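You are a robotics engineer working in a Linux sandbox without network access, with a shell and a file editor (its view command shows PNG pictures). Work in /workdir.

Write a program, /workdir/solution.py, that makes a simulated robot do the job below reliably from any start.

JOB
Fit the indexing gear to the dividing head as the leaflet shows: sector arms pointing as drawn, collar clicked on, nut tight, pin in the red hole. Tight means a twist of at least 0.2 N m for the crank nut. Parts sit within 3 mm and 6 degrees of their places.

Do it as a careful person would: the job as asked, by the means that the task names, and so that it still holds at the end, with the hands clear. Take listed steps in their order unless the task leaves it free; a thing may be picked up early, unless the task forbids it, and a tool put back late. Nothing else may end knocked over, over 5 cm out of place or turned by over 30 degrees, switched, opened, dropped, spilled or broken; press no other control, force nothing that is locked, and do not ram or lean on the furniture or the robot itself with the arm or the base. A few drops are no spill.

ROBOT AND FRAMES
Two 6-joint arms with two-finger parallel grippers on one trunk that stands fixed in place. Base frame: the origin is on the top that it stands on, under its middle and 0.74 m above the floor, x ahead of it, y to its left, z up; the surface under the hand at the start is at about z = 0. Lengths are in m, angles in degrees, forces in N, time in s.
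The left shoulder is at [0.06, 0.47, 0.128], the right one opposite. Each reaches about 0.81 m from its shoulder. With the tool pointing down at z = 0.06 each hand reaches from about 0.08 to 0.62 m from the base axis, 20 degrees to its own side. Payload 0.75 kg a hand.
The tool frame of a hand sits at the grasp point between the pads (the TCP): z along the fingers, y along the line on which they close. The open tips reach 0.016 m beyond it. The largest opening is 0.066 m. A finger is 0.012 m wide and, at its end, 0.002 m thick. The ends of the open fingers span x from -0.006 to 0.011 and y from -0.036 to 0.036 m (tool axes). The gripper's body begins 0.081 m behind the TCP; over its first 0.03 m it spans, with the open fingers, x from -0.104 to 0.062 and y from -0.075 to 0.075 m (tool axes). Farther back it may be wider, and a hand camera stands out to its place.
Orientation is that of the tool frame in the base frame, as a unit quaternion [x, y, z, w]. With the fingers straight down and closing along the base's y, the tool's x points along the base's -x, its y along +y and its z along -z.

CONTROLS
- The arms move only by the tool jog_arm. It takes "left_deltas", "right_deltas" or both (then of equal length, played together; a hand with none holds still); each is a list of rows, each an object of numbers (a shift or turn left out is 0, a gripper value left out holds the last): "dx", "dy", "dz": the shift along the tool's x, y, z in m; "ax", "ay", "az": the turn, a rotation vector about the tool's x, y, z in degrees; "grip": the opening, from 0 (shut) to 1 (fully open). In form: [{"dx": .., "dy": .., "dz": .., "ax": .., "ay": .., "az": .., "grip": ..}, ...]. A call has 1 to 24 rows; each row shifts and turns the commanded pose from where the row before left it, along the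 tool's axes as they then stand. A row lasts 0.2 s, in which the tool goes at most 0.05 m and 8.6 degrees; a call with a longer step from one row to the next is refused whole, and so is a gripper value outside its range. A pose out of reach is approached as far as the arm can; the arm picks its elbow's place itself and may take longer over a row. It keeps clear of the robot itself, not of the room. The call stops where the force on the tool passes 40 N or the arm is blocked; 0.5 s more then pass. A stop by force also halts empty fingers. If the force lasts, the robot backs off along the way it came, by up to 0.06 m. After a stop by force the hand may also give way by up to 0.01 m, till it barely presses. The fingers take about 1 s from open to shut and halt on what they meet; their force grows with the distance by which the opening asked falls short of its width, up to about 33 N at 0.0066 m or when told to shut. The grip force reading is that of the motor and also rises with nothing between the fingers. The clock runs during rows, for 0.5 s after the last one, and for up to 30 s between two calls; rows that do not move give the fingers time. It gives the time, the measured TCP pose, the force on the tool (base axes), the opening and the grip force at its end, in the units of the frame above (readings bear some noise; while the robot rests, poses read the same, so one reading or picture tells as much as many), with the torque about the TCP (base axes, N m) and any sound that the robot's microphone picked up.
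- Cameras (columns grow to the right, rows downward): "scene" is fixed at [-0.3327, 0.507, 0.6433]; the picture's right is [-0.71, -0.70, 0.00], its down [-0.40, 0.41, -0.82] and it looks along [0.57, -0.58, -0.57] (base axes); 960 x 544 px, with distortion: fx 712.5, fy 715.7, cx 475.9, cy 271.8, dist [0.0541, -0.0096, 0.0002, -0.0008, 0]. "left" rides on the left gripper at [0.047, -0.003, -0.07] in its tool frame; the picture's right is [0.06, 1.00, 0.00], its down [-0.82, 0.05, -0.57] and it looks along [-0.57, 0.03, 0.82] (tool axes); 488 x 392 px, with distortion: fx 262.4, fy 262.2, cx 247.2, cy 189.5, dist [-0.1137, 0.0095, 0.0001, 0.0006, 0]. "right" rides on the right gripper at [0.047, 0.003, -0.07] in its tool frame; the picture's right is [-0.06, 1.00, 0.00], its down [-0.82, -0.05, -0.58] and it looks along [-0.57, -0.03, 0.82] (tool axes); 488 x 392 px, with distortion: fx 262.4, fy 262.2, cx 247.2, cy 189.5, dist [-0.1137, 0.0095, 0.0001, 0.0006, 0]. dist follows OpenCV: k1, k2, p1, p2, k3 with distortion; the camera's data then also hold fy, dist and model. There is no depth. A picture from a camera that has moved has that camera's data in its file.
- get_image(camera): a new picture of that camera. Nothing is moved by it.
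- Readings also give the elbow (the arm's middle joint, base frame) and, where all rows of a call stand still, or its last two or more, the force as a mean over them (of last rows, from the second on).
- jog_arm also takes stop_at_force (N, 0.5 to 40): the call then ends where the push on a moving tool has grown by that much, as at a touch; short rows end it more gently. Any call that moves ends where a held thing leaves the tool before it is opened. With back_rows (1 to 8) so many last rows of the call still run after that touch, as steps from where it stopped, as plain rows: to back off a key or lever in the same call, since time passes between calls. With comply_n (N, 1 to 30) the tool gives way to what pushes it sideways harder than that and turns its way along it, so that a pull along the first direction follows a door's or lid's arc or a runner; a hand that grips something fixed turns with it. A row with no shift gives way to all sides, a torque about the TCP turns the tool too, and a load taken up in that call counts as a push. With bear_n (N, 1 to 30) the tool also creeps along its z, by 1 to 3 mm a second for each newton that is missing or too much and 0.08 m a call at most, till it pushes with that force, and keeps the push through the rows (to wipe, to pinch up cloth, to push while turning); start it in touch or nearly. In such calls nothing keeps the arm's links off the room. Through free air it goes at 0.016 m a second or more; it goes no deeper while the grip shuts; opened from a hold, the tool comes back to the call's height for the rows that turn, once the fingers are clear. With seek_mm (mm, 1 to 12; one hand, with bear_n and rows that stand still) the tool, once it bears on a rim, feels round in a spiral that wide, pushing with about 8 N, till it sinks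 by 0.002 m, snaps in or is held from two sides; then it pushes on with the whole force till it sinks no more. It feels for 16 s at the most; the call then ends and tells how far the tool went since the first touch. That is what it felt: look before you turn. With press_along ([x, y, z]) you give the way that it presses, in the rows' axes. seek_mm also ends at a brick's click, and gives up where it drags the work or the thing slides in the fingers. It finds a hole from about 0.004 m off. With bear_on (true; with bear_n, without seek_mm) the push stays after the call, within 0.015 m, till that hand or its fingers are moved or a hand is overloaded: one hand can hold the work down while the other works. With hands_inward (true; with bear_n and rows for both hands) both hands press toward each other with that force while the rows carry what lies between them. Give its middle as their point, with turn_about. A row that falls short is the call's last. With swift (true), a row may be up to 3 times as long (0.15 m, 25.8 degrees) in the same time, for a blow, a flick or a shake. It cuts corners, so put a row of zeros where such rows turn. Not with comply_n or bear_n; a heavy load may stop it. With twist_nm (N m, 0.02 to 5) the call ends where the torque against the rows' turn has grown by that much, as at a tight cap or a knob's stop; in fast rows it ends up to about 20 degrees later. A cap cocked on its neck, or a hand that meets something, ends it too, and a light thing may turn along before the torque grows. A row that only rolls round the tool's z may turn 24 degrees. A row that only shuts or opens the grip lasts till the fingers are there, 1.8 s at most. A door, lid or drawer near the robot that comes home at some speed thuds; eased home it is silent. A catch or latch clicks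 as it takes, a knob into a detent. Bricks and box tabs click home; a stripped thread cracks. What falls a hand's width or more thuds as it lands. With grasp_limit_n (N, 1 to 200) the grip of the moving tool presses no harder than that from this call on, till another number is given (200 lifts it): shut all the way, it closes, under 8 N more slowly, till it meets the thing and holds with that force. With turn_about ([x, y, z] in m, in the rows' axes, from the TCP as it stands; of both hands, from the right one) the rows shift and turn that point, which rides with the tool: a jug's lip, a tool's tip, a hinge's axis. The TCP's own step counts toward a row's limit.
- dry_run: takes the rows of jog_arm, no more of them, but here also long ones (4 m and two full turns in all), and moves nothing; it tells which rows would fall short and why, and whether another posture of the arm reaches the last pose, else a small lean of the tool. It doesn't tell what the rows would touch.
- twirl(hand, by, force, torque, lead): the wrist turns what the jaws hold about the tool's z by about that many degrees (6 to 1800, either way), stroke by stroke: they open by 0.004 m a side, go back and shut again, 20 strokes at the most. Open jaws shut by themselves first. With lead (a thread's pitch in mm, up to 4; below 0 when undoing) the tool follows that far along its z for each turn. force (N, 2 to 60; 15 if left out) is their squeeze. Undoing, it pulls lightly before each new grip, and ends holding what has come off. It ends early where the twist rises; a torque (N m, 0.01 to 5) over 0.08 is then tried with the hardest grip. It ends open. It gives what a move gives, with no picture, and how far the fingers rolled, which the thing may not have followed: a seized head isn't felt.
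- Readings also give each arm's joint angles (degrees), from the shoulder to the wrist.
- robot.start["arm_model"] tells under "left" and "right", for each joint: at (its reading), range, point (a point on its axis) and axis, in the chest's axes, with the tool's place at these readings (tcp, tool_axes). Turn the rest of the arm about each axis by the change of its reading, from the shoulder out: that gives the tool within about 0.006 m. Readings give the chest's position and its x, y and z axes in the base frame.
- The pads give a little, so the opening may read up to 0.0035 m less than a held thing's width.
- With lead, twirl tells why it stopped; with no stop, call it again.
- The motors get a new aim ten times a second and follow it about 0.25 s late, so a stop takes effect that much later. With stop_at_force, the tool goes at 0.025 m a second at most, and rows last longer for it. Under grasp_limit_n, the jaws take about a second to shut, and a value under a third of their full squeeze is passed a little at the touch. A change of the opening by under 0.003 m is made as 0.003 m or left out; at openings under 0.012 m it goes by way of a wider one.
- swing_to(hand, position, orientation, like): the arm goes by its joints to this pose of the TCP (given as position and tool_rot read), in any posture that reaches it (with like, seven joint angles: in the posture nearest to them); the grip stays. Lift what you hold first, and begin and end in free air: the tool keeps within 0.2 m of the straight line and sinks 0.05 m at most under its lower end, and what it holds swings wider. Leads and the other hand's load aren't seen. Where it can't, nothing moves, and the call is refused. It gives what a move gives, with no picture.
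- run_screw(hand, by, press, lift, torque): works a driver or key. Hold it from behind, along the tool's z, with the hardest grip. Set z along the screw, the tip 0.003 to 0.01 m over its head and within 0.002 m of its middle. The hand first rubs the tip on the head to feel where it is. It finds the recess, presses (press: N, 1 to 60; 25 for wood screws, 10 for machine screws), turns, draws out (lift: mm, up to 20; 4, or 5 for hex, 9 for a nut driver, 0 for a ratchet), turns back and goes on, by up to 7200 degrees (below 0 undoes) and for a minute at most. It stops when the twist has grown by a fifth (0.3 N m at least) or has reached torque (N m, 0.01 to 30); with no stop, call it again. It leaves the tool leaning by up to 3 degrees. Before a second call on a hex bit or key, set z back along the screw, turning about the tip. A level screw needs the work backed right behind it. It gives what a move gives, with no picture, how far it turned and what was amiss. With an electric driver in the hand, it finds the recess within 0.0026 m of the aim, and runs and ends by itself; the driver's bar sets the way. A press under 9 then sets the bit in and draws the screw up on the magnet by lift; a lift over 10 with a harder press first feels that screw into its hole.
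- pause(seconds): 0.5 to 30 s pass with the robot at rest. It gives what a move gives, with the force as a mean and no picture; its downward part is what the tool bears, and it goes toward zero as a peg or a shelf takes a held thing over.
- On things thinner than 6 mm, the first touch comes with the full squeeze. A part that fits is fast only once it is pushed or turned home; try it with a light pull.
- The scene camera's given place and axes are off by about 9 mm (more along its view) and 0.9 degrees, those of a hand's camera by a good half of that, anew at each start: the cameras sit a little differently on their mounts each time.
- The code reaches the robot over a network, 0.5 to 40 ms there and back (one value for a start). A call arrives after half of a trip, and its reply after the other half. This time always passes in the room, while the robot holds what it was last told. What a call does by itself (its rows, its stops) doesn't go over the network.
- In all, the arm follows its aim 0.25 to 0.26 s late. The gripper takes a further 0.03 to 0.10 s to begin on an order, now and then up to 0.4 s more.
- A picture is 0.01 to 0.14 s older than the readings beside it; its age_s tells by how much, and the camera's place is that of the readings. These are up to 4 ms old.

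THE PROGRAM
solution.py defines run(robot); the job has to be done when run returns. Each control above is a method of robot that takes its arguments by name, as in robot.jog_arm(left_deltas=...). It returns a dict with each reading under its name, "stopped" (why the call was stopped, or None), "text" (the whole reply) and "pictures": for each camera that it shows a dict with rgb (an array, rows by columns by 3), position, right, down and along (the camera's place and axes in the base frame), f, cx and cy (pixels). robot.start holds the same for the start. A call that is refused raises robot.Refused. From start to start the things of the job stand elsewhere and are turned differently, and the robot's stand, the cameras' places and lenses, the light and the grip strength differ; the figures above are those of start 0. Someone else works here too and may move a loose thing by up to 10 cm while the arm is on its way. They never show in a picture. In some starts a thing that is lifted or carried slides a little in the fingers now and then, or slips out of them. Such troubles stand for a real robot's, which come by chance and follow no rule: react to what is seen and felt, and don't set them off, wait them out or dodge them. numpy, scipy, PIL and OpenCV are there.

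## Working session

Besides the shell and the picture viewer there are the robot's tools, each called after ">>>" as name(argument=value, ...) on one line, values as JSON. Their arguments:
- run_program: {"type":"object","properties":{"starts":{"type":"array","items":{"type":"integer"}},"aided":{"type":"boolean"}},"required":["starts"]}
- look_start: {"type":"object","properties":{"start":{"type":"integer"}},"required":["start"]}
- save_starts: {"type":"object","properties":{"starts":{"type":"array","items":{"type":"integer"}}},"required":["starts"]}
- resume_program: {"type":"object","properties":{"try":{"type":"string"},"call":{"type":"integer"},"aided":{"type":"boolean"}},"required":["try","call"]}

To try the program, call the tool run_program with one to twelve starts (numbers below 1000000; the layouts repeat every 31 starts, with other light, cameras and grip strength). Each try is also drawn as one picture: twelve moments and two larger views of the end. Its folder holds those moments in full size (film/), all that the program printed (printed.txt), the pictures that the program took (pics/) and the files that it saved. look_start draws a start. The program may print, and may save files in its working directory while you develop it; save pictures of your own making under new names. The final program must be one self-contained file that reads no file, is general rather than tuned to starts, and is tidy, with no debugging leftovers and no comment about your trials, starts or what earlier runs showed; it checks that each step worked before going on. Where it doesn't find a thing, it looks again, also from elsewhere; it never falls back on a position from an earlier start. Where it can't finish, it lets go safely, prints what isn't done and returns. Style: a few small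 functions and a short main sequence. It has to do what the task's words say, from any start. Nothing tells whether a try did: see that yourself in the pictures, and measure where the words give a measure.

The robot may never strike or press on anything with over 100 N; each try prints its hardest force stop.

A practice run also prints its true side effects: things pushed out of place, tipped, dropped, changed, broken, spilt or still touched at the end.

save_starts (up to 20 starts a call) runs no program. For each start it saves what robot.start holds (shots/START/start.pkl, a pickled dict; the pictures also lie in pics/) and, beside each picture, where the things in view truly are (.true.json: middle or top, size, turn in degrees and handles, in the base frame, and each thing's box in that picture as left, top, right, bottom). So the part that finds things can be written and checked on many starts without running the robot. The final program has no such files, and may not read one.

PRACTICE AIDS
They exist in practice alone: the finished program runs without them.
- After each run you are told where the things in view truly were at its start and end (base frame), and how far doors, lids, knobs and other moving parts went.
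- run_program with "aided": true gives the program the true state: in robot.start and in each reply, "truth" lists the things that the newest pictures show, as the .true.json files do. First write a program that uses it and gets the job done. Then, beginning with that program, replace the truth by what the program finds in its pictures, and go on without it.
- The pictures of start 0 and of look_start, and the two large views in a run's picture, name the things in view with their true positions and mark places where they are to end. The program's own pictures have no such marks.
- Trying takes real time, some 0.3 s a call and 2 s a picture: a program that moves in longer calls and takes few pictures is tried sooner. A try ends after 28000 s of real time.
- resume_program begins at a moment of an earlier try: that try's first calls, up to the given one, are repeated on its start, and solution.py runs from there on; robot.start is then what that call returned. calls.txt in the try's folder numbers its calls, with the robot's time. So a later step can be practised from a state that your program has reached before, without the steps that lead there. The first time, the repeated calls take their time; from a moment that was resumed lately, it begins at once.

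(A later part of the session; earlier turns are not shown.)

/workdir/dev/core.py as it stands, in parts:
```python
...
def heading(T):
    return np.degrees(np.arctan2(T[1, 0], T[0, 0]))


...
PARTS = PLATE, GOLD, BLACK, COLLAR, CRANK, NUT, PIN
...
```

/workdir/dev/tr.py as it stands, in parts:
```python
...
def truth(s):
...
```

```bash
cd /workdir && cat src/30_view.py src/35_find.py
```

```text
# ---------------------------------------------------------------- pictures

class View:
    """A picture with its camera's pose; clear marks the pixels that no finger covers."""

    def __init__(self, picture, T):
        self.rgb, self.T = picture["rgb"], T
        self.K = np.array([[picture["f"], 0, picture["cx"]], [0, picture["fy"], picture["cy"]], [0, 0, 1]])
        self.dist = np.array(picture["dist"], float)
        self.clear = np.ones(self.rgb.shape[:2], np.uint8)
        grey = self.rgb[..., 1]
        self.white = np.median(self.rgb[grey >= np.percentile(grey, 70)], 0) + 1
        mix = np.float32([[0.33, 0.34, 0.33], [1.5, -1.5, 0], [0.6, 0.6, -1.2]])
        self.tones = cv2.GaussianBlur(np.sqrt(np.float32(self.rgb) + 8) @ mix.T, (0, 0), 0.7)

    def pixels(self, points):
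        p = carry(inverse(self.T), points)
        x, y = np.moveaxis(np.clip(p[..., :2] / np.maximum(p[..., 2:], 1e-3), -1.4, 1.4), -1, 0)
        k1, k2, p1, p2, _ = self.dist
        r = x * x + y * y
        k = 1 + k1 * r + k2 * r * r + 2 * p1 * y + 2 * p2 * x
        return np.stack([x * k + p2 * r, y * k + p1 * r], -1) * self.K.diagonal()[:2] + self.K[:2, 2]

    def rays(self, pixels):
        flat = cv2.undistortPointsIter(np.float64(pixels)[:, None], self.K, self.dist, None, None, (1, 20, 0))
        return np.c_[flat[:, 0], np.ones(len(flat))]

    def shows(self, points):
        return sample(self.clear, self.pixels(points)[None])[0] > 0


def sample(image, pixels):
    return cv2.remap(image, np.float32(pixels), None, cv2.INTER_LINEAR)


def nearest_edges(view, T, rows, reach):
    """Across each contour point, the likeliest edge: its pixel, its normal, how far off and how strong it is."""
    at = view.pixels(carry(T, rows[:, :3]))
    way = view.pixels(carry(T, rows[:, :3] + 0.1 * rows[:, 3:])) - at
    way /= length(way)[:, None] + 1e-9
    normal = way[:, ::-1] * (1, -1)
    offsets = np.arange(-reach - 1, reach + 1.1, 0.5)
    line = at[:, None] + normal[:, None] * offsets[:, None]
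    tones = sum(sample(view.tones, line + k * way[:, None]) for k in (-1, 0, 1)) / 3
    slope = length(tones[:, 2:] - tones[:, :-2])
    before, here, after = slope[:, :-2], slope[:, 1:-1], slope[:, 2:]
    peaks = here * (here >= before) * (here > after)
    best = np.arange(len(at)), (np.sqrt(peaks) * np.exp(-0.7 * (offsets[2:-2] / reach) ** 2)).argmax(1)
    bend = np.maximum(2 * here - before - after, 1e-6)
    off = offsets[2:-2][best[1]] + np.clip(0.25 * (after - before) / bend, -0.25, 0.25)[best]
    return at + normal * off[:, None], normal, off, peaks[best]


def visible_contour(view, shape, T, screens):
    rows = contour(shape, carry(inverse(T), view.T[:3, 3]))
    shown = view.shows(carry(T, rows[:, :3]))
    for screen, S in screens:
        shown &= ~hidden(screen, carry(inverse(S) @ T, rows[:, :3]), carry(inverse(S), view.T[:3, 3]), 0.7)
    return rows[shown]


def fit(views, shape, guess, spread, reaches=(6, 4, 3, 2, 2), screens=()):
    """Lays a shape's contour on the edges in the views; gives its pose and the share of contour that matches.

    spread is how far each of the six nudges may be expected to go; screens are (shape, pose) in front of it.
    """
    nudge, share = np.zeros(6), 0.0
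    seen = [(view, rows) for view in views if len(rows := visible_contour(view, shape, guess, screens)) > 15]
    for reach in reaches if seen else ():
        T = nudged(guess, *nudge)
        slopes, offs, strengths = [], [], []
        for view, rows in seen:
            edge, normal, off, strength = nearest_edges(view, T, rows, reach)
            moved = [view.pixels(carry(nudged(guess, *(nudge + step)), rows[:, :3])) for step in np.eye(6) * 0.01]
            slopes.append((((moved - edge) * normal).sum(-1) + off).T / 0.01)
            offs.append(off)
            strengths.append(strength)
        J, off, strength = np.vstack(slopes), np.concatenate(offs), np.concatenate(strengths)
        prior, step = 1 / np.square(spread), np.zeros(6)
        for scale in (reach, reach / 2, reach / 4, reach / 4):
            weight = np.minimum(strength / 0.5, 1) ** 2 / (1 + ((off - J @ step) / scale) ** 2)
            step = np.linalg.solve(J.T * weight @ J + np.diag(prior), J.T * weight @ off - prior * nudge)
        nudge += step
        share = np.mean((np.abs(off - J @ step) < 1) & (strength > 0.22))
    return nudged(guess, *nudge), share


# ---------------------------------------------------------------- finding things

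BENCH = (-130, 510, -480, 480)
HUES = {"grey": (-0.03, -0.08), "gold": (0.06, 0.33), "brown": (0.25, 0.26), "red": (0.55, -0.05),
        "green": (-0.19, 0.27)}


def top_view(view, area, z):
    """For a 1 mm grid over the area at height z: the pixel of each point, and how well the view shows it."""
    y, x = np.meshgrid(np.arange(area[2], area[3]), np.arange(area[0], area[1]))
    grid = np.dstack([x, y, np.full(x.shape, z)])
    pixels, distance = view.pixels(grid), length(grid - view.T[:3, 3])
    steep = (view.T[2, 3] - z) / distance
    return pixels, np.float32(sample(view.clear, pixels) * (steep > 0.5) * (200 * steep / distance) ** 2)


def edge_map(views, area, z):
    """The edges at height z on which the views agree, with their direction as a doubled angle."""
    total, weights = 0, 0.02
    for view in views:
        pixels, weight = top_view(view, area, z)
        tones = cv2.GaussianBlur(sample(view.tones, pixels), (0, 0), 0.7)
        slope = np.gradient(tones, axis=0) + 1j * np.gradient(tones, axis=1)
        total = total + weight * (slope ** 2).sum(2) / ((np.abs(slope) ** 2).sum(2) + 0.12)
        weights = weights + weight
    return total / weights


def best_matches(edges, area, rows, turns, count=4):
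    """The poses on the bench, turned by one of turns, at which a contour lies best on the edge map."""
    spectrum, best, best_turn = np.fft.fft2(edges), np.zeros(edges.shape), np.zeros(edges.shape)
    for turn in turns:
        points, ways = carry(pose(rz=turn), rows[:, :3]), carry(pose(rz=turn), rows[:, 3:])
        pattern = np.zeros_like(edges)
        pattern[tuple(np.int32(np.round(points[:, :2])).T)] = -(ways[:, 0] + 1j * ways[:, 1]) ** 2
        score = np.fft.ifft2(spectrum * np.fft.fft2(pattern).conj()).real / np.abs(pattern).sum()
        best_turn[score > best] = turn
        best = np.maximum(best, score)
    for _ in range(count):
        i, j = np.unravel_index(best.argmax(), best.shape)
        yield pose(area[0] + i, area[2] + j, rz=best_turn[i, j]), best[i, j]
        best[max(i - 12, 0):i + 13, max(j - 12, 0):j + 13] = 0


def find_leaflet(views):
    """The pose of the leaflet's face, from the line on which it stands."""
    area = (230, *BENCH[1:])
    foot = np.array([(0, y, 0, 0, 1, 0) for y in range(-210, 210)])
    return next(best_matches(edge_map(views, area, 0), area, foot, np.arange(-20, 20, 0.25)))[0] @ pose(ry=-54)


def tints(views, points):
    """The colour at each point as two numbers, against the bench's colour; nan where no view shows it."""
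    found = [np.full((len(points), 2), np.nan)]
    for view in views:
        root = np.sqrt((sample(view.rgb, view.pixels(points)[None])[0] + 3.0) / view.white)
        tint = -np.diff(root) / root.mean(1, keepdims=True)
        found.append(np.where(view.shows(points)[:, None], tint, np.nan))
    return np.ma.median(np.ma.masked_invalid(found), 0).filled(np.nan)


def has_hue(views, part, T):
    tint = tints(views, carry(T, part.spots))
    tint = tint[~np.isnan(tint[:, 0])]
    return len(tint) > 0 and min(HUES, key=lambda hue: length(np.median(tint, 0) - HUES[hue])) == part.hue


def nearest_views(views, point, count=4):
    showing = [view for view in views if view.shows(point[None])[0]]
    return sorted(showing, key=lambda view: length(view.T[:3, 3] - point) ** 2 / view.T[2, 3])[:count]


def turned_to_red(views, T):
    """The plate's pose, turned so that its x points to the red hole."""
    turns = np.arange(0, 360, 1.5)
    redness = np.nan_to_num(tints(views, np.array([carry(T @ pose(rz=a), (40, 0, 4.8)) for a in turns]))[:, 0])
    return T @ pose(rz=turns[sum(np.roll(redness, k) for k in range(-3, 4)).argmax()])


def search(views, part, area=BENCH):
    """The pose of a part that rests somewhere in the area, or None."""
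    found = []
    for rest in part.rests:
        shape = part.shape[:2] if part is PLATE else part.shape[1:2] if part is HEAD else part.shape
        rows = contour(shape, carry(inverse(rest), (0, 0, 1e4)))
        rows = np.c_[carry(rest, rows[:, :3]), rows[:, 3:] @ rest[:3, :3].T]
        turns = [0] if part.is_round or part in (HEAD, PLATE) else range(0, 360, 4)
        for T, score in best_matches(edge_map(views, area, rest[2, 3] + part.face), area, rows, turns):
            near = nearest_views(views, carry(T @ rest, (0, 0, part.face)))
            guesses = [T @ pose(rz=a) for a in range(0, 360, 15)] if part is HEAD else [T @ rest]
            for guess in guesses:
                if has_hue(near, part, guess):
                    guess = turned_to_red(near, guess) if part is PLATE else guess
                    found.append((*fit(near, part.shape, guess, (3, 3, 0.3, 0.1, 0.1, 4), (4, 3, 2)), score))
        if DEBUG: print("  search", part.name, [(np.round([*T[:3, 3], heading(T)]).tolist(), round(float(s), 2), round(float(c), 2)) for T, s, c in sorted(found, key=lambda f: -f[1] - f[2])[:3]])
        T, share, score = max(found, key=lambda f: f[1] + f[2], default=(None, 0, 0))
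        if share > 0.55 and score > 0.2:
            return T
    return None
```

```bash
cd /workdir && cat src/40_model.py src/50_arm.py src/55_room.py src/60_bench.py
```

```text
# ---------------------------------------------------------------- the arms' true geometry

SHOULDER, UPPER_ARM, FOREARM, HAND, OPEN = np.array([60, 470, 128]), (59.5, 0, 300), 300, 199.7, 66
TIP = np.array([3.5, 0, 15.7])
FINGER = np.array([(16.2, 19.7, -24), (8.36, 1.53, 16), (8.36, 0.07, 16), (-1.32, -0.08, 15.3), (-16, 4.1, -24.7)])


class Fingers:
    """The contour that the hand's camera sees of its fingers at an opening, from the middle of their tips."""
    hole = rim_only = True

    def __init__(self, width):
        self.lines = [(FINGER + (0, width / 2, 0)) * (1, side, 1) - TIP for side in (-1, 1)]

    def edges(self, eye):
        return np.array([np.r_[a + (b - a) * t, (b - a) / length(b - a)] for line in self.lines
                         for a, b, end in ((line[1], line[0], 0.5), (line[2], line[3], 0.9), (line[3], line[4], 0.5))
                         for t in np.linspace(0.1, end, 14)])

    def uncovered(self, view):
        """Marks the pixels that the fingers leave clear; the view's pose is given from the tips' middle."""
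        clear = np.ones_like(view.clear)
        for line in self.lines:
            corners = view.pixels(line)
            corners[[0, -1]] += 4 * (corners[[0, -1]] - corners[[1, -2]])
            cv2.fillPoly(clear, [np.int32(corners)], 0)
        return cv2.erode(clear, np.ones((9, 9)), borderValue=0)


class Linkage:
    """An arm's kinematics, with the errors of its joint readings and of its camera's mount."""

    def __init__(self, shoulder, mount):
        self.shoulder, self.mount = shoulder, mount
        self.errors = np.zeros(15)

    def forward(self, q):
        return (pose(*self.shoulder, rz=q[0]) @ pose(ry=q[1]) @ pose(*UPPER_ARM, ry=q[2]) @ pose(z=FOREARM, rz=q[3])
                @ pose(ry=q[4]) @ pose(z=HAND, rz=q[5]))

    def backward(self, T):
        wrist, upper = carry(T, (0, 0, -HAND)) - self.shoulder, length(UPPER_ARM)
        bend = np.arccos(np.clip((wrist @ wrist - upper ** 2 - FOREARM ** 2) / (2 * upper * FOREARM), -1, 1))
        kink = np.arctan2(UPPER_ARM[0], UPPER_ARM[2])
        lift = np.arctan2(length(wrist[:2]), wrist[2]) - np.angle(upper + FOREARM * np.exp(1j * bend))
        q = np.degrees([np.arctan2(wrist[1], wrist[0]), lift - kink, bend + kink])
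        R = (pose(rz=q[0]) @ pose(ry=q[1] + q[2]))[:3, :3].T @ T[:3, :3]
        return np.r_[q, np.degrees(np.arctan2([R[1, 2], length(R[:2, 2]), R[2, 1]], [R[0, 2], R[2, 2], -R[2, 0]]))]

    def elbow(self, q):
        return carry(pose(*self.shoulder, rz=q[0]) @ pose(ry=q[1]), (0, 0, UPPER_ARM[2]))

    def joint_error(self, q):
        return self.errors[:6] + np.r_[self.errors[6:9] * (q[:3] - (-0.15 * self.shoulder[1], 0, 95)) / 57, 0, 0, 0]

    def tips(self, q):
        """The true pose of the fingertips' middle at these joint readings."""
        return self.forward(q + self.joint_error(q)) @ pose(*TIP)

    def readings(self, T):
        q = self.backward(T @ pose(*-TIP))
        return q - self.joint_error(q)

    def camera(self, q):
        return self.tips(q) @ pose(*self.errors[9:]) @ self.mount

    def play(self, q):
        reach = length((self.forward(q)[:3, 3] - self.shoulder)[:2])
        return np.array([0.1, 0.35 + reach / 750, 0.42, 0.17, 0.2, 0.15])

    def line(self, start, end, pace):
        """Tool poses along a straight line between two postures, which turn as the joints do."""
        A, B = self.forward(start), self.forward(end)
        count = int(length(gap(A, B)[:3]) / pace) + 2
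        while True:
            way = np.array([self.forward(q) for q in np.linspace(start, end, count)])
            way[:, :3, 3] = np.linspace(A[:3, 3], B[:3, 3], count)
            if (way[1:, :3, :3] * way[:-1, :3, :3]).sum((1, 2)).min() > 1 + 2 * np.cos(np.radians(8)):
                return way
            count += count // 4 + 1


class HandView(View):
    """A picture from a hand's camera, placed by its arm's joint readings."""

    def __init__(self, picture, linkage, q, width):
        super().__init__(picture, linkage.mount)
        self.picture, self.linkage, self.q = picture, linkage, q
        self.clear = Fingers(width).uncovered(self)
        self.T = linkage.camera(q)


def bench_marks(view):
    """Features of the bench's mottle: their places on the bench, their rays and their descriptors."""
    pixels, weight = top_view(view, BENCH, 0)
    colour = cv2.GaussianBlur(np.float32(sample(view.rgb, pixels) / view.white), (0, 0), 1)
    grey = colour.mean(2) + 0.02
    bare = cv2.erode(np.float32((weight > 0) & (grey > 0.5) & (np.ptp(colour, axis=2) < 0.3 * grey)), np.ones((7, 7)))
    mottle = np.log(grey) - cv2.GaussianBlur(np.log(grey) * bare, (0, 0), 5) / (cv2.GaussianBlur(bare, (0, 0), 5) + 1e-6)
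    marks, descriptors = cv2.SIFT_create(2000, contrastThreshold=0.02).detectAndCompute(
        np.uint8(np.clip(128 + 1500 * mottle * bare, 0, 255)), np.uint8(cv2.erode(bare, np.ones((7, 7)))))
    if len(marks) < 10:
        return None
    places = np.array([mark.pt for mark in marks])
    return places, view.rays(sample(np.float32(pixels), places[None])[0]), descriptors


def shared_marks(views):
    """Rows of two views' numbers and their two rays to the same spot on the bench."""
    marks, rows = [(i, found) for i, view in enumerate(views) if (found := bench_marks(view))], []
    for (i, first), (j, second) in combinations(marks, 2):
        pairs = np.array([(m.queryIdx, m.trainIdx) for m, rival in cv2.BFMatcher().knnMatch(first[2], second[2], 2)
                          if m.distance < 0.8 * rival.distance
                          and length(first[0][m.queryIdx] - second[0][m.trainIdx]) < 70])
        if len(pairs) >= 15:
            agree = cv2.findHomography(first[0][pairs[:, 0]], second[0][pairs[:, 1]], cv2.RANSAC, 1.5)[1].ravel() > 0
            rows += [np.r_[i, j, first[1][a], second[1][b]] for a, b in pairs[agree] if agree.sum() >= 12]
    return np.array(rows)


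def calibrate(views):
    """Finds the arms' errors for which all views agree on a level bench, and corrects the views' poses."""
    linkages, rows = list(dict.fromkeys(view.linkage for view in views)), shared_marks(views)
    if len(rows) < 200:
        raise Trouble("too little of the bench was seen to calibrate the arms")
    expected = np.tile([1.5, 0.7, 0.8, 4, 2, 3, 0.1, 0.5, 0.5, 0.5, 0.3, 0.5, 0.3, 0.5, 0.1], len(linkages))

    def misfit(errors, scale):
        for linkage, own in zip(linkages, np.split(errors * expected, len(linkages))):
            linkage.errors = own
        T = np.array([view.linkage.camera(view.q) for view in views])[np.int32(rows[:, :2])]
        rays = np.einsum("nkij,nkj->nki", T[..., :3, :3], rows[:, 2:].reshape(-1, 2, 3))
        spots = T[..., :2, 3] - rays[..., :2] * (T[..., 2, 3] / rays[..., 2])[..., None]
        off = (spots[:, 0] - spots[:, 1]) * 400 / T[..., 2, 3].sum(1, keepdims=True)
        return np.r_[0.5 * (off / np.hypot(1, length(off) / scale)[:, None]).ravel(), errors]

    errors = np.zeros(len(expected))
    for scale in (20, 4, 1):
        errors = least_squares(misfit, errors, args=(scale,), method="lm", ftol=1e-4).x
    if DEBUG: print("calibrate", len(rows), np.median(np.abs(misfit(errors, 100))) * 2, np.round(errors * expected, 2).tolist())
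    misfit(errors, 1)
    for view in views:
        view.T = view.linkage.camera(view.q)


def find_mount(mount, pictures):
    """The camera's true pose from the fingertips, out of pictures that show the open fingers."""
    views, fingers = [View(picture, mount) for picture in pictures], Fingers(OPEN)
    shifts, rows = np.mgrid[-18:19, -14:15, -24:25].reshape(3, -1).T, fingers.edges(None)[::3]
    outward = np.sign(rows[:, 1:2] * (np.abs(rows[:, 4:5]) - 0.25)) * (0, 0.7, 0)
    light = sum(view.tones[..., 0] for view in views)
    beside, on = (sample(light, views[0].pixels(points + shifts[:, None]).reshape(37 * 29, -1, 2))
                  for points in (rows[:, :3] + outward, rows[:, :3] - outward))
    guess = pose(*shifts[(beside - on).reshape(len(shifts), -1).sum(1).argmax()])
    T, share = fit(views, [fingers], guess, (3, 3, 3, 0.15, 0.1, 0.5), (4, 3, 2, 2))
    if DEBUG: print("mount", np.round(gap(pose(), T), 2), round(share, 2))
    return inverse(T) @ mount


# ---------------------------------------------------------------- moving an arm

def camera_pose(picture):
    T = pose(*1000 * np.array(picture["position"]))
    T[:3, :3] = Rotation.from_matrix(np.c_[picture["right"], picture["down"], picture["along"]]).as_matrix()
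    return T


def row(A, B):
    """The jog row from tool pose A to B."""
    step = gap(pose(), inverse(A) @ B) / (1000, 1000, 1000, 1, 1, 1)
    return dict(zip(("dx", "dy", "dz", "ax", "ay", "az"), step.tolist()))


class Arm:
    """One arm. Friction gives each joint some play about a sag, so its aim has to lead where it is to go."""

    def __init__(self, robot, side):
        self.robot, self.side, self.sign = robot, side, 1 if side == "left" else -1
        self.given_mount = inverse(self.tool(robot.start)) @ camera_pose(robot.start["pictures"][side])
        self.linkage = Linkage(SHOULDER * (1, self.sign, 1), pose(*-TIP) @ self.given_mount)
        self.take_in(robot.start)
        self.aim, self.sag = self.q, np.zeros(6)

    def tool(self, reply):
        turn = Rotation.from_quat(reply[self.side + "_tool_rot"]).as_rotvec(degrees=True)
        return pose(*1000 * np.array(reply[self.side + "_position"]), *turn)

    def take_in(self, reply):
        self.q = self.linkage.backward(self.tool(reply))
        self.width = 1000 * reply[self.side + "_gripper_width"]
        self.text = reply["text"]

    @property
    def tips(self):
        return self.linkage.tips(self.q)

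    def jog(self, rows, **options):
        for first in range(0, len(rows), 24):
            reply = self.robot.jog_arm(**{self.side + "_deltas": rows[first:first + 24]}, **options)
            self.take_in(reply)
            if reply["stopped"]:
                if DEBUG: print('  stop', np.round(self.q), np.round(self.aim))
                self.aim, self.sag = self.q, np.zeros(6)
                return False
        return True

    def aim_at(self, aim, pace=40, **options):
        """Leads the aim along a straight line; tells whether it got there without a stop."""
        way, self.aim = self.linkage.line(self.aim, aim, pace), aim
        return self.jog([row(A, B) for A, B in zip(way, way[1:])] + [{"dz": 0}], **options)

    def step(self, T, pace=40):
        """One move toward a pose of the fingertips through free air."""
        before, goal = self.q, self.linkage.readings(T)
        way, play = np.clip((goal - before) / (0.08, 0.25, 0.35, 0.3, 0.3, 0.3), -1, 1), self.linkage.play(goal)
        lead = np.abs(way) * self.sag + way * play + (1 - np.abs(way)) * (self.aim - before)
        if not self.aim_at(goal + lead, pace):
            raise Trouble(f"the {self.side} arm was stopped on its way")
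        lag, moved = self.aim - self.q, self.q - before
        self.sag += np.clip(np.abs(moved) - 0.2, 0, 0.7) * (lag - np.sign(moved) * play - self.sag)
        self.sag += 0.7 * (np.clip(self.sag, lag - play, lag + play) - self.sag)

    def settle(self, T, within=0.5, tries=8):
        for _ in range(tries):
            if length(gap(self.tips, T) * (1, 1, 0.6, 0.5, 0.5, 0.5)) < within:
                break
            self.step(T, 15)
            if DEBUG > 1: print("    settle", np.round(gap(self.tips, T), 2))

    def grip(self, width, force=200):
        self.jog([{"grip": float(width) / OPEN}, {"dz": 0}], grasp_limit_n=force)

    def look(self):
        picture = self.robot.get_image(camera=self.side)["pictures"][self.side]
        self.q = self.linkage.backward(camera_pose(picture) @ inverse(self.given_mount))
        return HandView(picture, self.linkage, self.q, self.width)


# ---------------------------------------------------------------- keeping clear

JOINT_RANGE = np.array([(-150, -60, 25, -160, 20, -166), (150, 62, 170, 160, 121, 166)])
ROBOT_BODY = [([Prism(52, 0, 62), Prism(34, 62, 114)], pose()), ([Prism(22, 0, 500)], pose(z=100, ry=-35)),
              *(([Prism(105, 0, 12), Prism(62, 0, 150)], pose(60, y)) for y in (-470, 470))]
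ELBOW_ROOM = 590


def balls(linkage, q, width):
    """Balls (x, y, z, radius) that cover the fingers, the hand and the forearm."""
    side = [(0, width / 2 + y, z, r) for y, z, r in ((2, -4, 4), (4, -13, 7), (7, -27, 12), (12, -48, 18))]
    side.append((-3, 48, -99, 34))
    hand = np.array([(x, y * sign, z, r) for x, y, z, r in side for sign in (-1, 1)]
                    + [(47, 0, -94, 17), (-3, 0, -110, 36), (-52, 0, -140, 22), (-90, 0, -131, 31), (-3, 0, -160, 36)],
                    float)
    hand[:, :3] = carry(linkage.tips(q), hand[:, :3])
    forearm = np.linspace(carry(linkage.forward(q), (0, 0, -HAND)), linkage.elbow(q), 6)
    return np.vstack([hand, np.c_[forearm, [48, 42, 38, 32, 32, 22]]])


def clearance(linkage, q, width, obstacles):
    """The least distance of the arm from the obstacles, the bench and the walls; far below zero out of range."""
    if (q < JOINT_RANGE[0]).any() or (q > JOINT_RANGE[1]).any():
        return -1000
    centres, radii = np.split(balls(linkage, q, width), [3], axis=1)
    distance = np.minimum(ELBOW_ROOM - np.abs(centres[:, 1]), centres[:, 2] + 100 * (radii[:, 0] < 15))
    for shape, T in obstacles:
        local = carry(inverse(T), centres)
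        distance = np.min([distance] + [prism.outside(local) for prism in shape if not prism.hole], 0)
    return (distance - radii[:, 0]).min()


# ---------------------------------------------------------------- the bench and what lies on it

SURVEY = [(290, 330, 160, 40, 10), (110, 200, 100, 60, -12), (60, 150, 150, 10, 10), (220, 130, 180, 30, 5),
          (110, 30, 150, 0, 10), (250, 20, 160, -10, -5), (210, 150, 150, -90, 10), (160, 230, 70, -60, 10),
          (270, 320, 170, -100, 10), (220, 70, 160, -170, 10), (90, 200, 135, -200, 5), (300, 300, 150, -180, -5)]
PARKING = (300, 420, 170)
HOVER = 38


def around(T, radius):
    x, y = np.int32(T[:2, 3])
    return x - radius, x + radius, y - radius, y + radius


class Bench:
    """The two arms, and what they know of the things between them."""

    def __init__(self, robot):
        self.arms = [Arm(robot, "left"), Arm(robot, "right")]
        self.fixtures, self.places = list(ROBOT_BODY), {}
        self.head, self.stack = None, list(HEAD.shape)

    def survey(self):
        """Pictures of the whole bench from both hands."""
        views = []
        for arm, other in (self.arms, self.arms[::-1]):
            self.park(other)
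            for x, y, z, turn, tilt in SURVEY:
                arm.step(down(x, y * arm.sign, z, turn * arm.sign, tilt))
                views.append(arm.look())
        return views

    def get_bearings(self):
        views = self.survey()
        if DEBUG: keep_survey(views)
        for linkage in (arm.linkage for arm in self.arms):
            linkage.mount = find_mount(linkage.mount, [view.picture for view in views if view.linkage is linkage])
        views = [HandView(view.picture, view.linkage, view.q, OPEN) for view in views]
        calibrate(views)
        self.head = search(views, HEAD)
        if self.head is None:
            raise Trouble("the dividing head was not found")
        self.fixtures += [(HEAD_BULK, self.head), (LEAFLET, find_leaflet(views))]
        self.places = {part: T for part in PARTS if (T := search(views, part)) is not None}

    def room(self, arm, T, width, besides=None):
        obstacles = self.fixtures + [(part.shape, P) for part, P in self.places.items() if part is not besides]
        obstacles += [] if self.head is None else [(self.stack, self.head)]
        return clearance(arm.linkage, arm.linkage.readings(T), width, obstacles)

    def park(self, arm):
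        goal = down(*PARKING * np.array([1, arm.sign, 1]))
        if length(gap(arm.tips, goal)) > 30:
            self.go(arm, goal)

    def go(self, arm, goal, heights=(50, 80, 112, 135, 170), pace=40):
        """Moves up, across and down, as low as keeps the arm clear."""
        def vias(T, z):
            inward = (0, -arm.sign) * np.maximum(np.abs(T[1, 3]) - 200, 0).repeat(2)
            return [nudged(T, *share * inward, max(z - T[2, 3], 0)) for share in (0, 1)]

        def room_along(route):
            q = [arm.linkage.readings(T) for T in route]
            way = np.vstack([arm.linkage.line(a, b, 15) for a, b in zip(q, q[1:])])
            return min(self.room(arm, arm.linkage.tips(arm.linkage.backward(T)), arm.width) for T in way)

        enough = min(15, self.room(arm, arm.tips, arm.width), self.room(arm, goal, arm.width)) - 2
        routes = ([arm.tips, A, B, goal] for z in heights for A, B in product(vias(arm.tips, z), vias(goal, z)))
        route = next((route for route in routes if room_along(route) > enough), None)
        if route is None:
            raise Trouble(f"the {arm.side} arm has no clear way")
        for T in route[1:]:
            if length(gap(arm.tips, T)) > 3:
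                arm.step(T, pace)

    def reach(self, arm, goal, **options):
        self.park(self.arms[arm is self.arms[0]])
        self.go(arm, goal, **options)

    def best_pose(self, options, width, arms=None, besides=None):
        """Of (pose, cost) options, the arm and the pose that leave the most room at the least cost."""
        def worth(arm, T, cost):
            stretch = length((T[:3, 3] - arm.linkage.shoulder)[:2]) / 100 + abs(arm.linkage.readings(T)[5]) / 150
            return min(self.room(arm, T, width, besides), 9) - cost - stretch

        arm, (T, _) = max(product(arms or self.arms, options), key=lambda choice: worth(choice[0], *choice[1]))
        if DEBUG: print("  pose", arm.side, np.round(arm.linkage.readings(T)), "tilt", round(180 - lean(T)), "room", round(self.room(arm, T, width, besides), 1))
        if self.room(arm, T, width, besides) < -6:
            raise Trouble("no arm gets there")
        return arm, T
```

```bash
cd /workdir && cat dev/prelude.py dev/build.sh dev/ed.py dev/v.py dev/tr.py dev/t.py py; tail -40 solution.py
```

```text
np.set_printoptions(linewidth=200,suppress=True,precision=1)
def extra(reply):
    return ' | '.join(l for l in reply['text'].split('\n') if not l.startswith(('left_','right_','chest','time_s','left joints','right joints')))
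import pickle
def keep_survey(views): pickle.dump([('left' if v.linkage.shoulder[1]>0 else 'right',v.picture,v.q,v.linkage.mount) for v in views],open('survey.pkl','wb'))
NOTES=[]
def note(label,v,items,c=None,half=110):
    sc=240/half;u=v.pixels(items[0][1][:3,3] if c is None else np.array(c,float));x0,y0=int(u[0]-half),int(u[1]-half)
    im=cv2.warpAffine(v.rgb,np.array([[sc,0,-x0*sc],[0,sc,-y0*sc]],float),(480,480),flags=cv2.INTER_CUBIC)
    im=(255*np.clip(im/max(np.percentile(im,99.7),1),0,1)**0.7).astype(np.uint8)
    for k,(shape,T) in enumerate(items):
        for p in v.pixels(carry(T,visible_contour(v,shape,T,items[:k]+items[k+1:])[:,:3])): cv2.circle(im,tuple(np.int32(np.round((p-(x0,y0))*sc)).tolist()),1,((0,255,255),(255,0,255),(0,255,0))[k],-1)
    im=np.ascontiguousarray(im[::-1,::-1,::-1]);cv2.putText(im,f'{len(NOTES)} {label}',(3,16),0,0.55,(0,255,255),1)
    cv2.imwrite('n%03d.jpg'%len(NOTES),im);NOTES.append(label)
    pickle.dump(dict(label=label,picture=v.picture,T=v.T,clear=v.clear,items=[([(p.circles,p.foot,p.top,p.hole,p.rim_only) for p in s],T) for s,T in items]),open('n%03d.pkl'%(len(NOTES)-1),'wb'))
    return len(NOTES)-1
class Spy:
    def __init__(s,r): s.r=r;s.start=r.start;s.Refused=r.Refused;s.n=0;s.truth=None
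    def __getattr__(s,k):
        def f(**kw):
            o=getattr(s.r,k)(**kw);s.n+=1
            if o.get('truth'): s.truth=o['truth']
            if k!='get_image' and extra(o): print('   [%d %s]'%(s.n,k),extra(o)[:400])
            return o
        return f
def true(b,part):
    t=b.arms[0].robot.truth
    if isinstance(t,dict):t=t.get('things',t)
    return [(x['centre'],x['yaw'],x['tilt'],x['foot_top_z']) for x in t or [] if x['name']==part.name]
def mark(b,label,**more):
    st=dict(arms=[(a.given_mount,a.linkage.mount,a.linkage.errors,a.aim,a.sag) for a in b.arms],head=b.head,places={p.name:T for p,T in b.places.items()},
      stack=[(p.circles,p.foot,p.top,p.hole,p.rim_only) for p in b.stack],fixtures=[([(p.circles,p.foot,p.top,p.hole,p.rim_only) for p in s],T) for s,T in b.fixtures],n=b.arms[0].robot.n,more=more)
    pickle.dump(st,open(f'state_{label}.pkl','wb'));print('MARK',label,st['n'])
def restore(robot):
    b=Bench(robot);st=pickle.loads(STATE);robot.n=st['n']
    for a,s in zip(b.arms,st['arms']): a.given_mount,a.linkage.mount,a.linkage.errors,a.aim,a.sag=s
    b.head=st['head'];b.places={p:st['places'][p.name] for p in PARTS if p.name in st['places']};b.stack=[Prism(*p) for p in st['stack']];b.fixtures=[([Prism(*p) for p in s],T) for s,T in st['fixtures']]
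    return b,st['more']
cd /workdir; cat src/[0-8]*.py dev/prelude.py > dev/core.py
if [ -n "$1" ]; then cat dev/core.py "$@" > solution.py; fi
def sub(f,a,b,n=1):
    import glob
    f=glob.glob(f'/workdir/src/{f}*')[0] if not f.endswith('.py') else '/workdir/'+f
    s=open(f).read();assert s.count(a)==n,(f,a,s.count(a));open(f,'w').write(s.replace(a,b))
import numpy as np,cv2,pickle
def show(ims,out='dev/a.png',cols=4,sc=1,rot=False,labels=None,norm=True):
    o=[]
    for k,im in enumerate(ims):
        if im.ndim==2: im=np.dstack([im]*3)
        if rot: im=im[::-1,::-1]
        if norm:
            g=min(3,235/max(1,np.percentile(im,99.5)));im=(255*np.clip(im*g/255,0,1)**0.85)
        im=np.ascontiguousarray(np.clip(im,0,255).astype(np.uint8))
        if sc!=1: im=cv2.resize(im,None,fx=sc,fy=sc,interpolation=cv2.INTER_CUBIC if sc>1 else cv2.INTER_AREA)
        cv2.putText(im,str(labels[k] if labels is not None else k),(3,14),0,0.5,(255,255,0),1);o.append(im)
    H=max(i.shape[0] for i in o);W=max(i.shape[1] for i in o);cols=min(cols,len(o))
    M=np.zeros(((len(o)+cols-1)//cols*H,cols*W,3),np.uint8)
    for k,i in enumerate(o): M[k//cols*H:k//cols*H+i.shape[0],k%cols*W:k%cols*W+i.shape[1]]=i
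    cv2.imwrite(out,M[...,::-1])
import json,pickle,glob,numpy as np
from core import *
OFF={'gold sector arm':-13.5,'black sector arm':-13.5,'index crank':-18}
def truth(s):
    T={}
    for c in ['scene','left','right']:
        for t in json.load(open(f'/workdir/shots/{s%31}/pics/000_{c}.true.json'))['things']: T[t['name']]=t
    if s%31==17: T['index crank']=dict(centre=[.063,-.168,.004],yaw=-81,foot_top_z=[0,0])
    o={}
    for n,t in T.items():
        P=pose(t['centre'][0]*1e3,t['centre'][1]*1e3,t['foot_top_z'][0]*1e3,rz=t['yaw'])@pose(OFF.get(n,0))
        if n=='index pin':P=P@pose(y=-14.5,rz=-90)@pose(z=7.5,ry=90)
        if n=='leaflet':P=P@pose(y=-96.5,rz=90)
        o[n]=P
    return o
def survey(f,cal=True):
    log=pickle.load(open(f,'rb'));V=[]
    for h,sg in(('left',1),('right',-1)):
        ls=[l for l in log if l[0]==h];L=Linkage(SHOULDER*(1,sg,1),find_mount(ls[0][3],[l[1] for l in ls]))
        V+=[HandView(l[1],L,l[2],66) for l in ls]
    if cal:calibrate(V)
    return V
import sys,time,core
from tr import *
for f in sys.argv[1:]:
    s=int(f.split('start')[1].split('/')[0]);core.DEBUG=False;t=time.time();V=survey(f);tr=truth(s);print(s,round(time.time()-t),end=' ')
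    for p in(HEAD,PLATE,GOLD,BLACK,COLLAR,CRANK,NUT,PIN):
        T=search(V,p)
        print(p.name.split()[-1][:3],None if T is None else np.round(gap(tr.get(p.name,pose()),T)[[0,1,2,5]]).astype(int),end=' ')
    print(round(time.time()-t))
#!/bin/bash
PYTHONPATH=$PYTHONPATH:/workdir/dev:/workdir exec python3 "$@"
        before, goal = self.q, self.linkage.readings(T)
        way, play = np.clip((goal - before) / (0.08, 0.25, 0.35, 0.3, 0.3, 0.3), -1, 1), self.linkage.play(goal)
        lead = np.abs(way) * self.sag + way * play + (1 - np.abs(way)) * (self.aim - before)
        if not self.aim_at(goal + lead, pace):
            raise Trouble(f"the {self.side} arm was stopped on its way")
        lag, moved = self.aim - self.q, self.q - before
        self.sag += np.clip(np.abs(moved) - 0.2, 0, 0.7) * (lag - np.sign(moved) * play - self.sag)
        self.sag += 0.7 * (np.clip(self.sag, lag - play, lag + play) - self.sag)

    def settle(self, T, within=0.5, tries=8):
        for _ in range(tries):
            if length(gap(self.tips, T) * (1, 1, 0.6, 0.5, 0.5, 0.5)) < within:
                break
            self.step(T, 15)
            if DEBUG > 1: print("    settle", np.round(gap(self.tips, T), 2))

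    def grip(self, width, force=200):
        self.jog([{"grip": float(width) / OPEN}, {"dz": 0}], grasp_limit_n=force)

    def look(self):
        picture = self.robot.get_image(camera=self.side)["pictures"][self.side]
        self.q = self.linkage.backward(camera_pose(picture) @ inverse(self.given_mount))
        return HandView(picture, self.linkage, self.q, self.width)


np.set_printoptions(linewidth=200,suppress=True,precision=1)
def extra(reply):
    return ' | '.join(l for l in reply['text'].split('\n') if not l.startswith(('left_','right_','chest','time_s','left joints','right joints')))
SURVEY = [(250, 300, 185, 30, 0), (250, 130, 185, 0, 5), (200, 20, 160, 20, -10), (230, 120, 140, -70, 0),
          (170, 220, 70, -50, 10), (130, 260, 185, -100, -10), (40, 250, 105, -110, 0), (150, 280, 155, -190, 0),
          (220, 100, 155, -160, 5)]
def run(robot):
    import pickle
    L,R=Arm(robot,'left'),Arm(robot,'right');log=[]
    R.step(down(280,-430,190))
    for A in(L,R):
        for x,y,z,t,l in SURVEY:
            A.step(down(x,y*A.sign,z,t*A.sign,l));v=A.look();log.append((A.side,v.picture,v.q,A.linkage.mount))
        A.step(down(280,430*A.sign,190))
    pickle.dump(log,open('survey.pkl','wb'))
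```

View /workdir/start0/pics/000_scene.png

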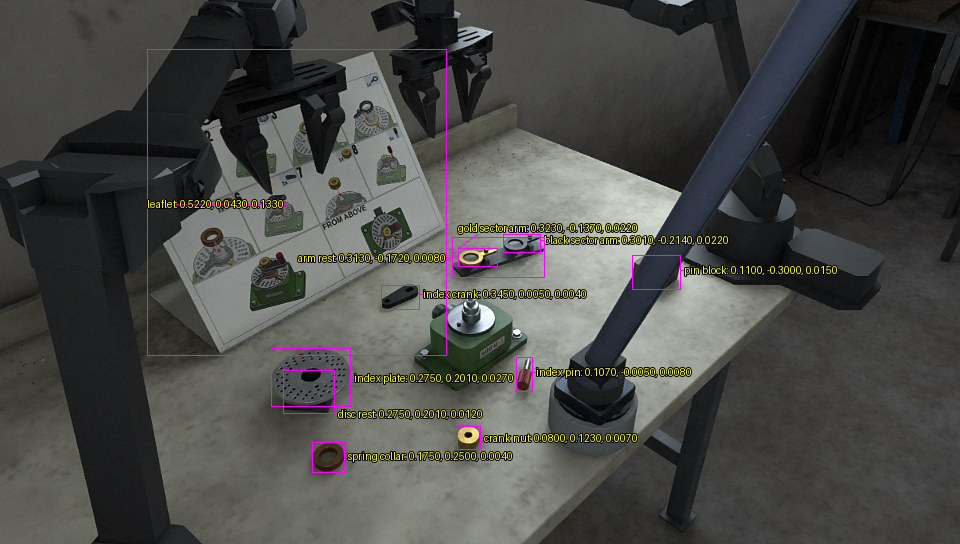

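```bash
cd /workdir && cat shots/0/pics/000_scene.true.json | head -c 3500; echo; cat > dev/lay.py <<'E'
from tr import *
for s in range(31):
    t=truth(s)
    print(s,' '.join('%s(%d,%d,%d)'%(n.split()[-1][:2] if 'sector' not in n else n[:2],*t[n][:2,3],heading(t[n]) if n!='index pin' else np.degrees(np.arctan2(t[n][1,2],t[n][0,2]))) for n in ['dividing head']+[p.name for p in PARTS] if n in t))
E
./py dev/lay.py
```

```text
{"time_s": 0.0, "things": [{"name": "index plate", "centre": [0.275, 0.201, 0.027], "size": [0.093, 0.093, 0.005], "yaw": -17.0, "tilt": 0, "foot_top_z": [0.024, 0.029], "box": [271, 348, 350, 406]}, {"name": "gold sector arm", "centre": [0.323, -0.137, 0.022], "size": [0.065, 0.038, 0.011], "yaw": -106.0, "tilt": 0, "foot_top_z": [0.016, 0.027], "box": [458, 248, 497, 266]}, {"name": "black sector arm", "centre": [0.301, -0.214, 0.022], "size": [0.065, 0.038, 0.011], "yaw": -106.0, "tilt": 0, "foot_top_z": [0.016, 0.027], "box": [503, 234, 540, 252]}, {"name": "index crank", "centre": [0.345, 0.005, 0.004], "size": [0.062, 0.026, 0.008], "yaw": 87.0, "tilt": 0, "foot_top_z": [0.0, 0.008], "box": [381, 285, 419, 309]}, {"name": "index pin", "centre": [0.107, -0.005, 0.008], "size": [0.015, 0.015, 0.053], "yaw": -148.0, "tilt": 90, "foot_top_z": [0.0, 0.015], "box": [516, 357, 532, 391]}, {"name": "spring collar", "centre": [0.175, 0.25, 0.004], "size": [0.034, 0.034, 0.008], "yaw": 20.0, "tilt": 0, "foot_top_z": [0.0, 0.008], "box": [312, 442, 344, 472]}, {"name": "crank nut", "centre": [0.08, 0.123, 0.007], "size": [0.026, 0.026, 0.014], "yaw": -113.0, "tilt": 0, "foot_top_z": [0.0, 0.014], "box": [457, 426, 480, 449]}, {"name": "arm rest", "centre": [0.313, -0.172, 0.008], "size": [0.15, 0.034, 0.016], "yaw": -106.0, "tilt": 0, "foot_top_z": [0.0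, 0.016], "box": [452, 237, 544, 277]}, {"name": "disc rest", "centre": [0.275, 0.201, 0.012], "size": [0.066, 0.056, 0.024], "yaw": -52.0, "tilt": 0, "foot_top_z": [0.0, 0.024], "box": [283, 370, 334, 413]}, {"name": "leaflet", "centre": [0.522, 0.043, 0.133], "size": [0.42, 0.193, 0.265], "yaw": -88.0, "tilt": 0, "foot_top_z": [0.0, 0.265], "box": [147, 49, 446, 355]}, {"name": "pin block", "centre": [0.11, -0.3, 0.015], "size": [0.05, 0.05, 0.03], "yaw": -90.0, "tilt": 0, "foot_top_z": [0.0, 0.03], "box": [632, 255, 680, 289]}]}
0 pl(275,201,-17) go(326,-124,-106) bl(304,-201,-106) co(175,250,20) cr(344,-12,87) nu(80,123,-113) pi(99,7,122)
1 pl(209,210,-93) go(283,-115,-91) bl(282,-195,-91) co(230,320,-86) cr(187,-360,-28) nu(275,40,-145) pi(293,-39,-134)
2 pl(232,265,-37) go(236,-199,-100) bl(223,-277,-100) co(262,158,105) cr(299,-223,44) nu(176,118,48) pi(171,-138,-102)
3 pl(236,185,-71) go(260,-111,-57) bl(303,-179,-57) co(228,351,-49) cr(309,3,-163) nu(159,298,-55) pi(264,-361,-130)
4 pl(314,237,-79) go(286,-219,-70) bl(314,-294,-70) co(359,80,14) cr(80,-90,-99) nu(48,165,-54) pi(223,-155,51)
5 pl(292,233,-68) go(315,-155,-123) bl(271,-222,-123) co(52,191,-13) cr(204,156,-108) nu(136,308,136) pi(4,-276,74)
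6 pl(275,133,-76) go(194,-189,-81) bl(206,-268,-81) co(165,215,-91) cr(95,-98,105) nu(132,272,67) pi(52,-178,-128)
7 pl(212,227,-87) go(176,-106,-76) bl(196,-183,-76) co(301,258,173) cr(274,77,123) nu(37,226,108) pi(40,-223,103)
8 pl(235,274,-75) go(263,-203,-123) bl(220,-271,-123) co(292,-31,-92) cr(211,156,-42) nu(36,210,127) pi(16,-192,145)
9 pl(212,176,-24) go(327,-194,-115) bl(293,-267,-115) co(118,187,87) cr(101,-184,20) nu(57,90,48) pi(97,-103,11)
10 pl(206,253,-62) go(268,-204,-70) bl(296,-279,-70) co(291,143,20) cr(127,-130,-99) nu(276,-9,51) pi(181,-249,-85)
11 pl(155,264,-25) go(198,-112,-77) bl(216,-190,-77) co(85,71,-82) cr(53,-195,102) nu(213,135,7) pi(135,-79,-156)
12 pl(290,143,-57) go(322,-210,-94) bl(316,-290,-94) co(6,121,134) cr(116,-207,132) nu(161,342,-172) pi(211,-344,-74)
13 pl(293,197,-50) go(344,-158,-88) bl(347,-238,-88) co(98,-54,-89) cr(306,88,160) nu(179,164,-133) pi(50,-116,17)
14 pl(315,153,-81) go(261,-210,-70) bl(288,-285,-70) co(304,20,16) cr(19,-288,-97) nu(183,119,95) pi(33,-110,-94)
15 pl(313,132,-68) go(194,-128,-126) bl(147,-193,-126) co(120,141,61) cr(353,-35,-23) nu(-1,249,-93) pi(329,-150,56)
16 pl(128,213,-19) go(254,-229,-88) bl(256,-309,-88) co(291,-14,-124) cr(379,-154,-179) nu(306,92,-14) pi(194,-129,-142)
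17 pl(207,205,-34) go(241,-210,-103) bl(223,-288,-103) co(285,88,-94) cr(60,-150,-81) nu(27,241,-146) pi(87,-179,-4)
18 pl(189,238,-58) go(279,-198,-110) bl(252,-273,-110) co(6,-159,26) cr(178,-147,-125) nu(58,232,-56) pi(271,-25,89)
19 pl(228,205,-38) go(266,-175,-56) bl(311,-241,-56) co(338,83,115) cr(63,131,114) nu(58,273,131) pi(30,-160,-133)
20 pl(308,150,-23) go(351,-182,-97) bl(341,-261,-97) co(326,46,-98) cr(300,-46,-10) nu(108,115,-79) pi(209,-124,145)
21 pl(191,-183,163) go(39,191,86) bl(45,271,86) co(288,124,-119) cr(133,154,133) nu(309,35,29) pi(300,324,173)
22 pl(286,243,-88) go(152,-118,-65) bl(187,-190,-65) co(37,192,19) cr(49,-218,-29) nu(92,228,-157) pi(285,-48,-87)
23 pl(131,160,-90) go(183,-222,-92) bl(180,-302,-92) co(285,121,156) cr(285,-157,-37) nu(283,178,127) pi(273,-40,71)
24 pl(275,133,-77) go(346,-197,-85) bl(352,-276,-85) co(352,-6,1) cr(119,-96,172) nu(145,133,-169) pi(211,-201,126)
25 pl(211,154,-26) go(315,-185,-92) bl(313,-265,-92) co(52,176,-57) cr(118,-158,58) nu(338,-57,-104) pi(26,-239,-155)
26 pl(197,252,-56) go(194,-129,-66) bl(227,-202,-66) co(290,158,54) cr(49,-130,57) nu(175,122,-32) pi(338,-280,-130)
27 pl(154,275,-17) go(313,-97,-75) bl(334,-174,-75) co(8,129,119) cr(317,-3,91) nu(185,183,162) pi(232,-139,64)
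28 pl(165,210,-41) go(182,-107,-86) bl(187,-187,-86) co(289,295,78) cr(31,-171,21) nu(53,307,-36) pi(53,-89,38)
29 pl(209,168,-64) go(283,-88,-109) bl(257,-164,-109) co(287,151,-78) cr(326,-325,141) nu(207,312,-112) pi(19,-199,-17)
30 pl(236,212,-41) go(319,-214,-72) bl(343,-290,-72) co(4,83,-63) cr(219,-343,88) nu(167,347,54) pi(331,-25,-9)
```

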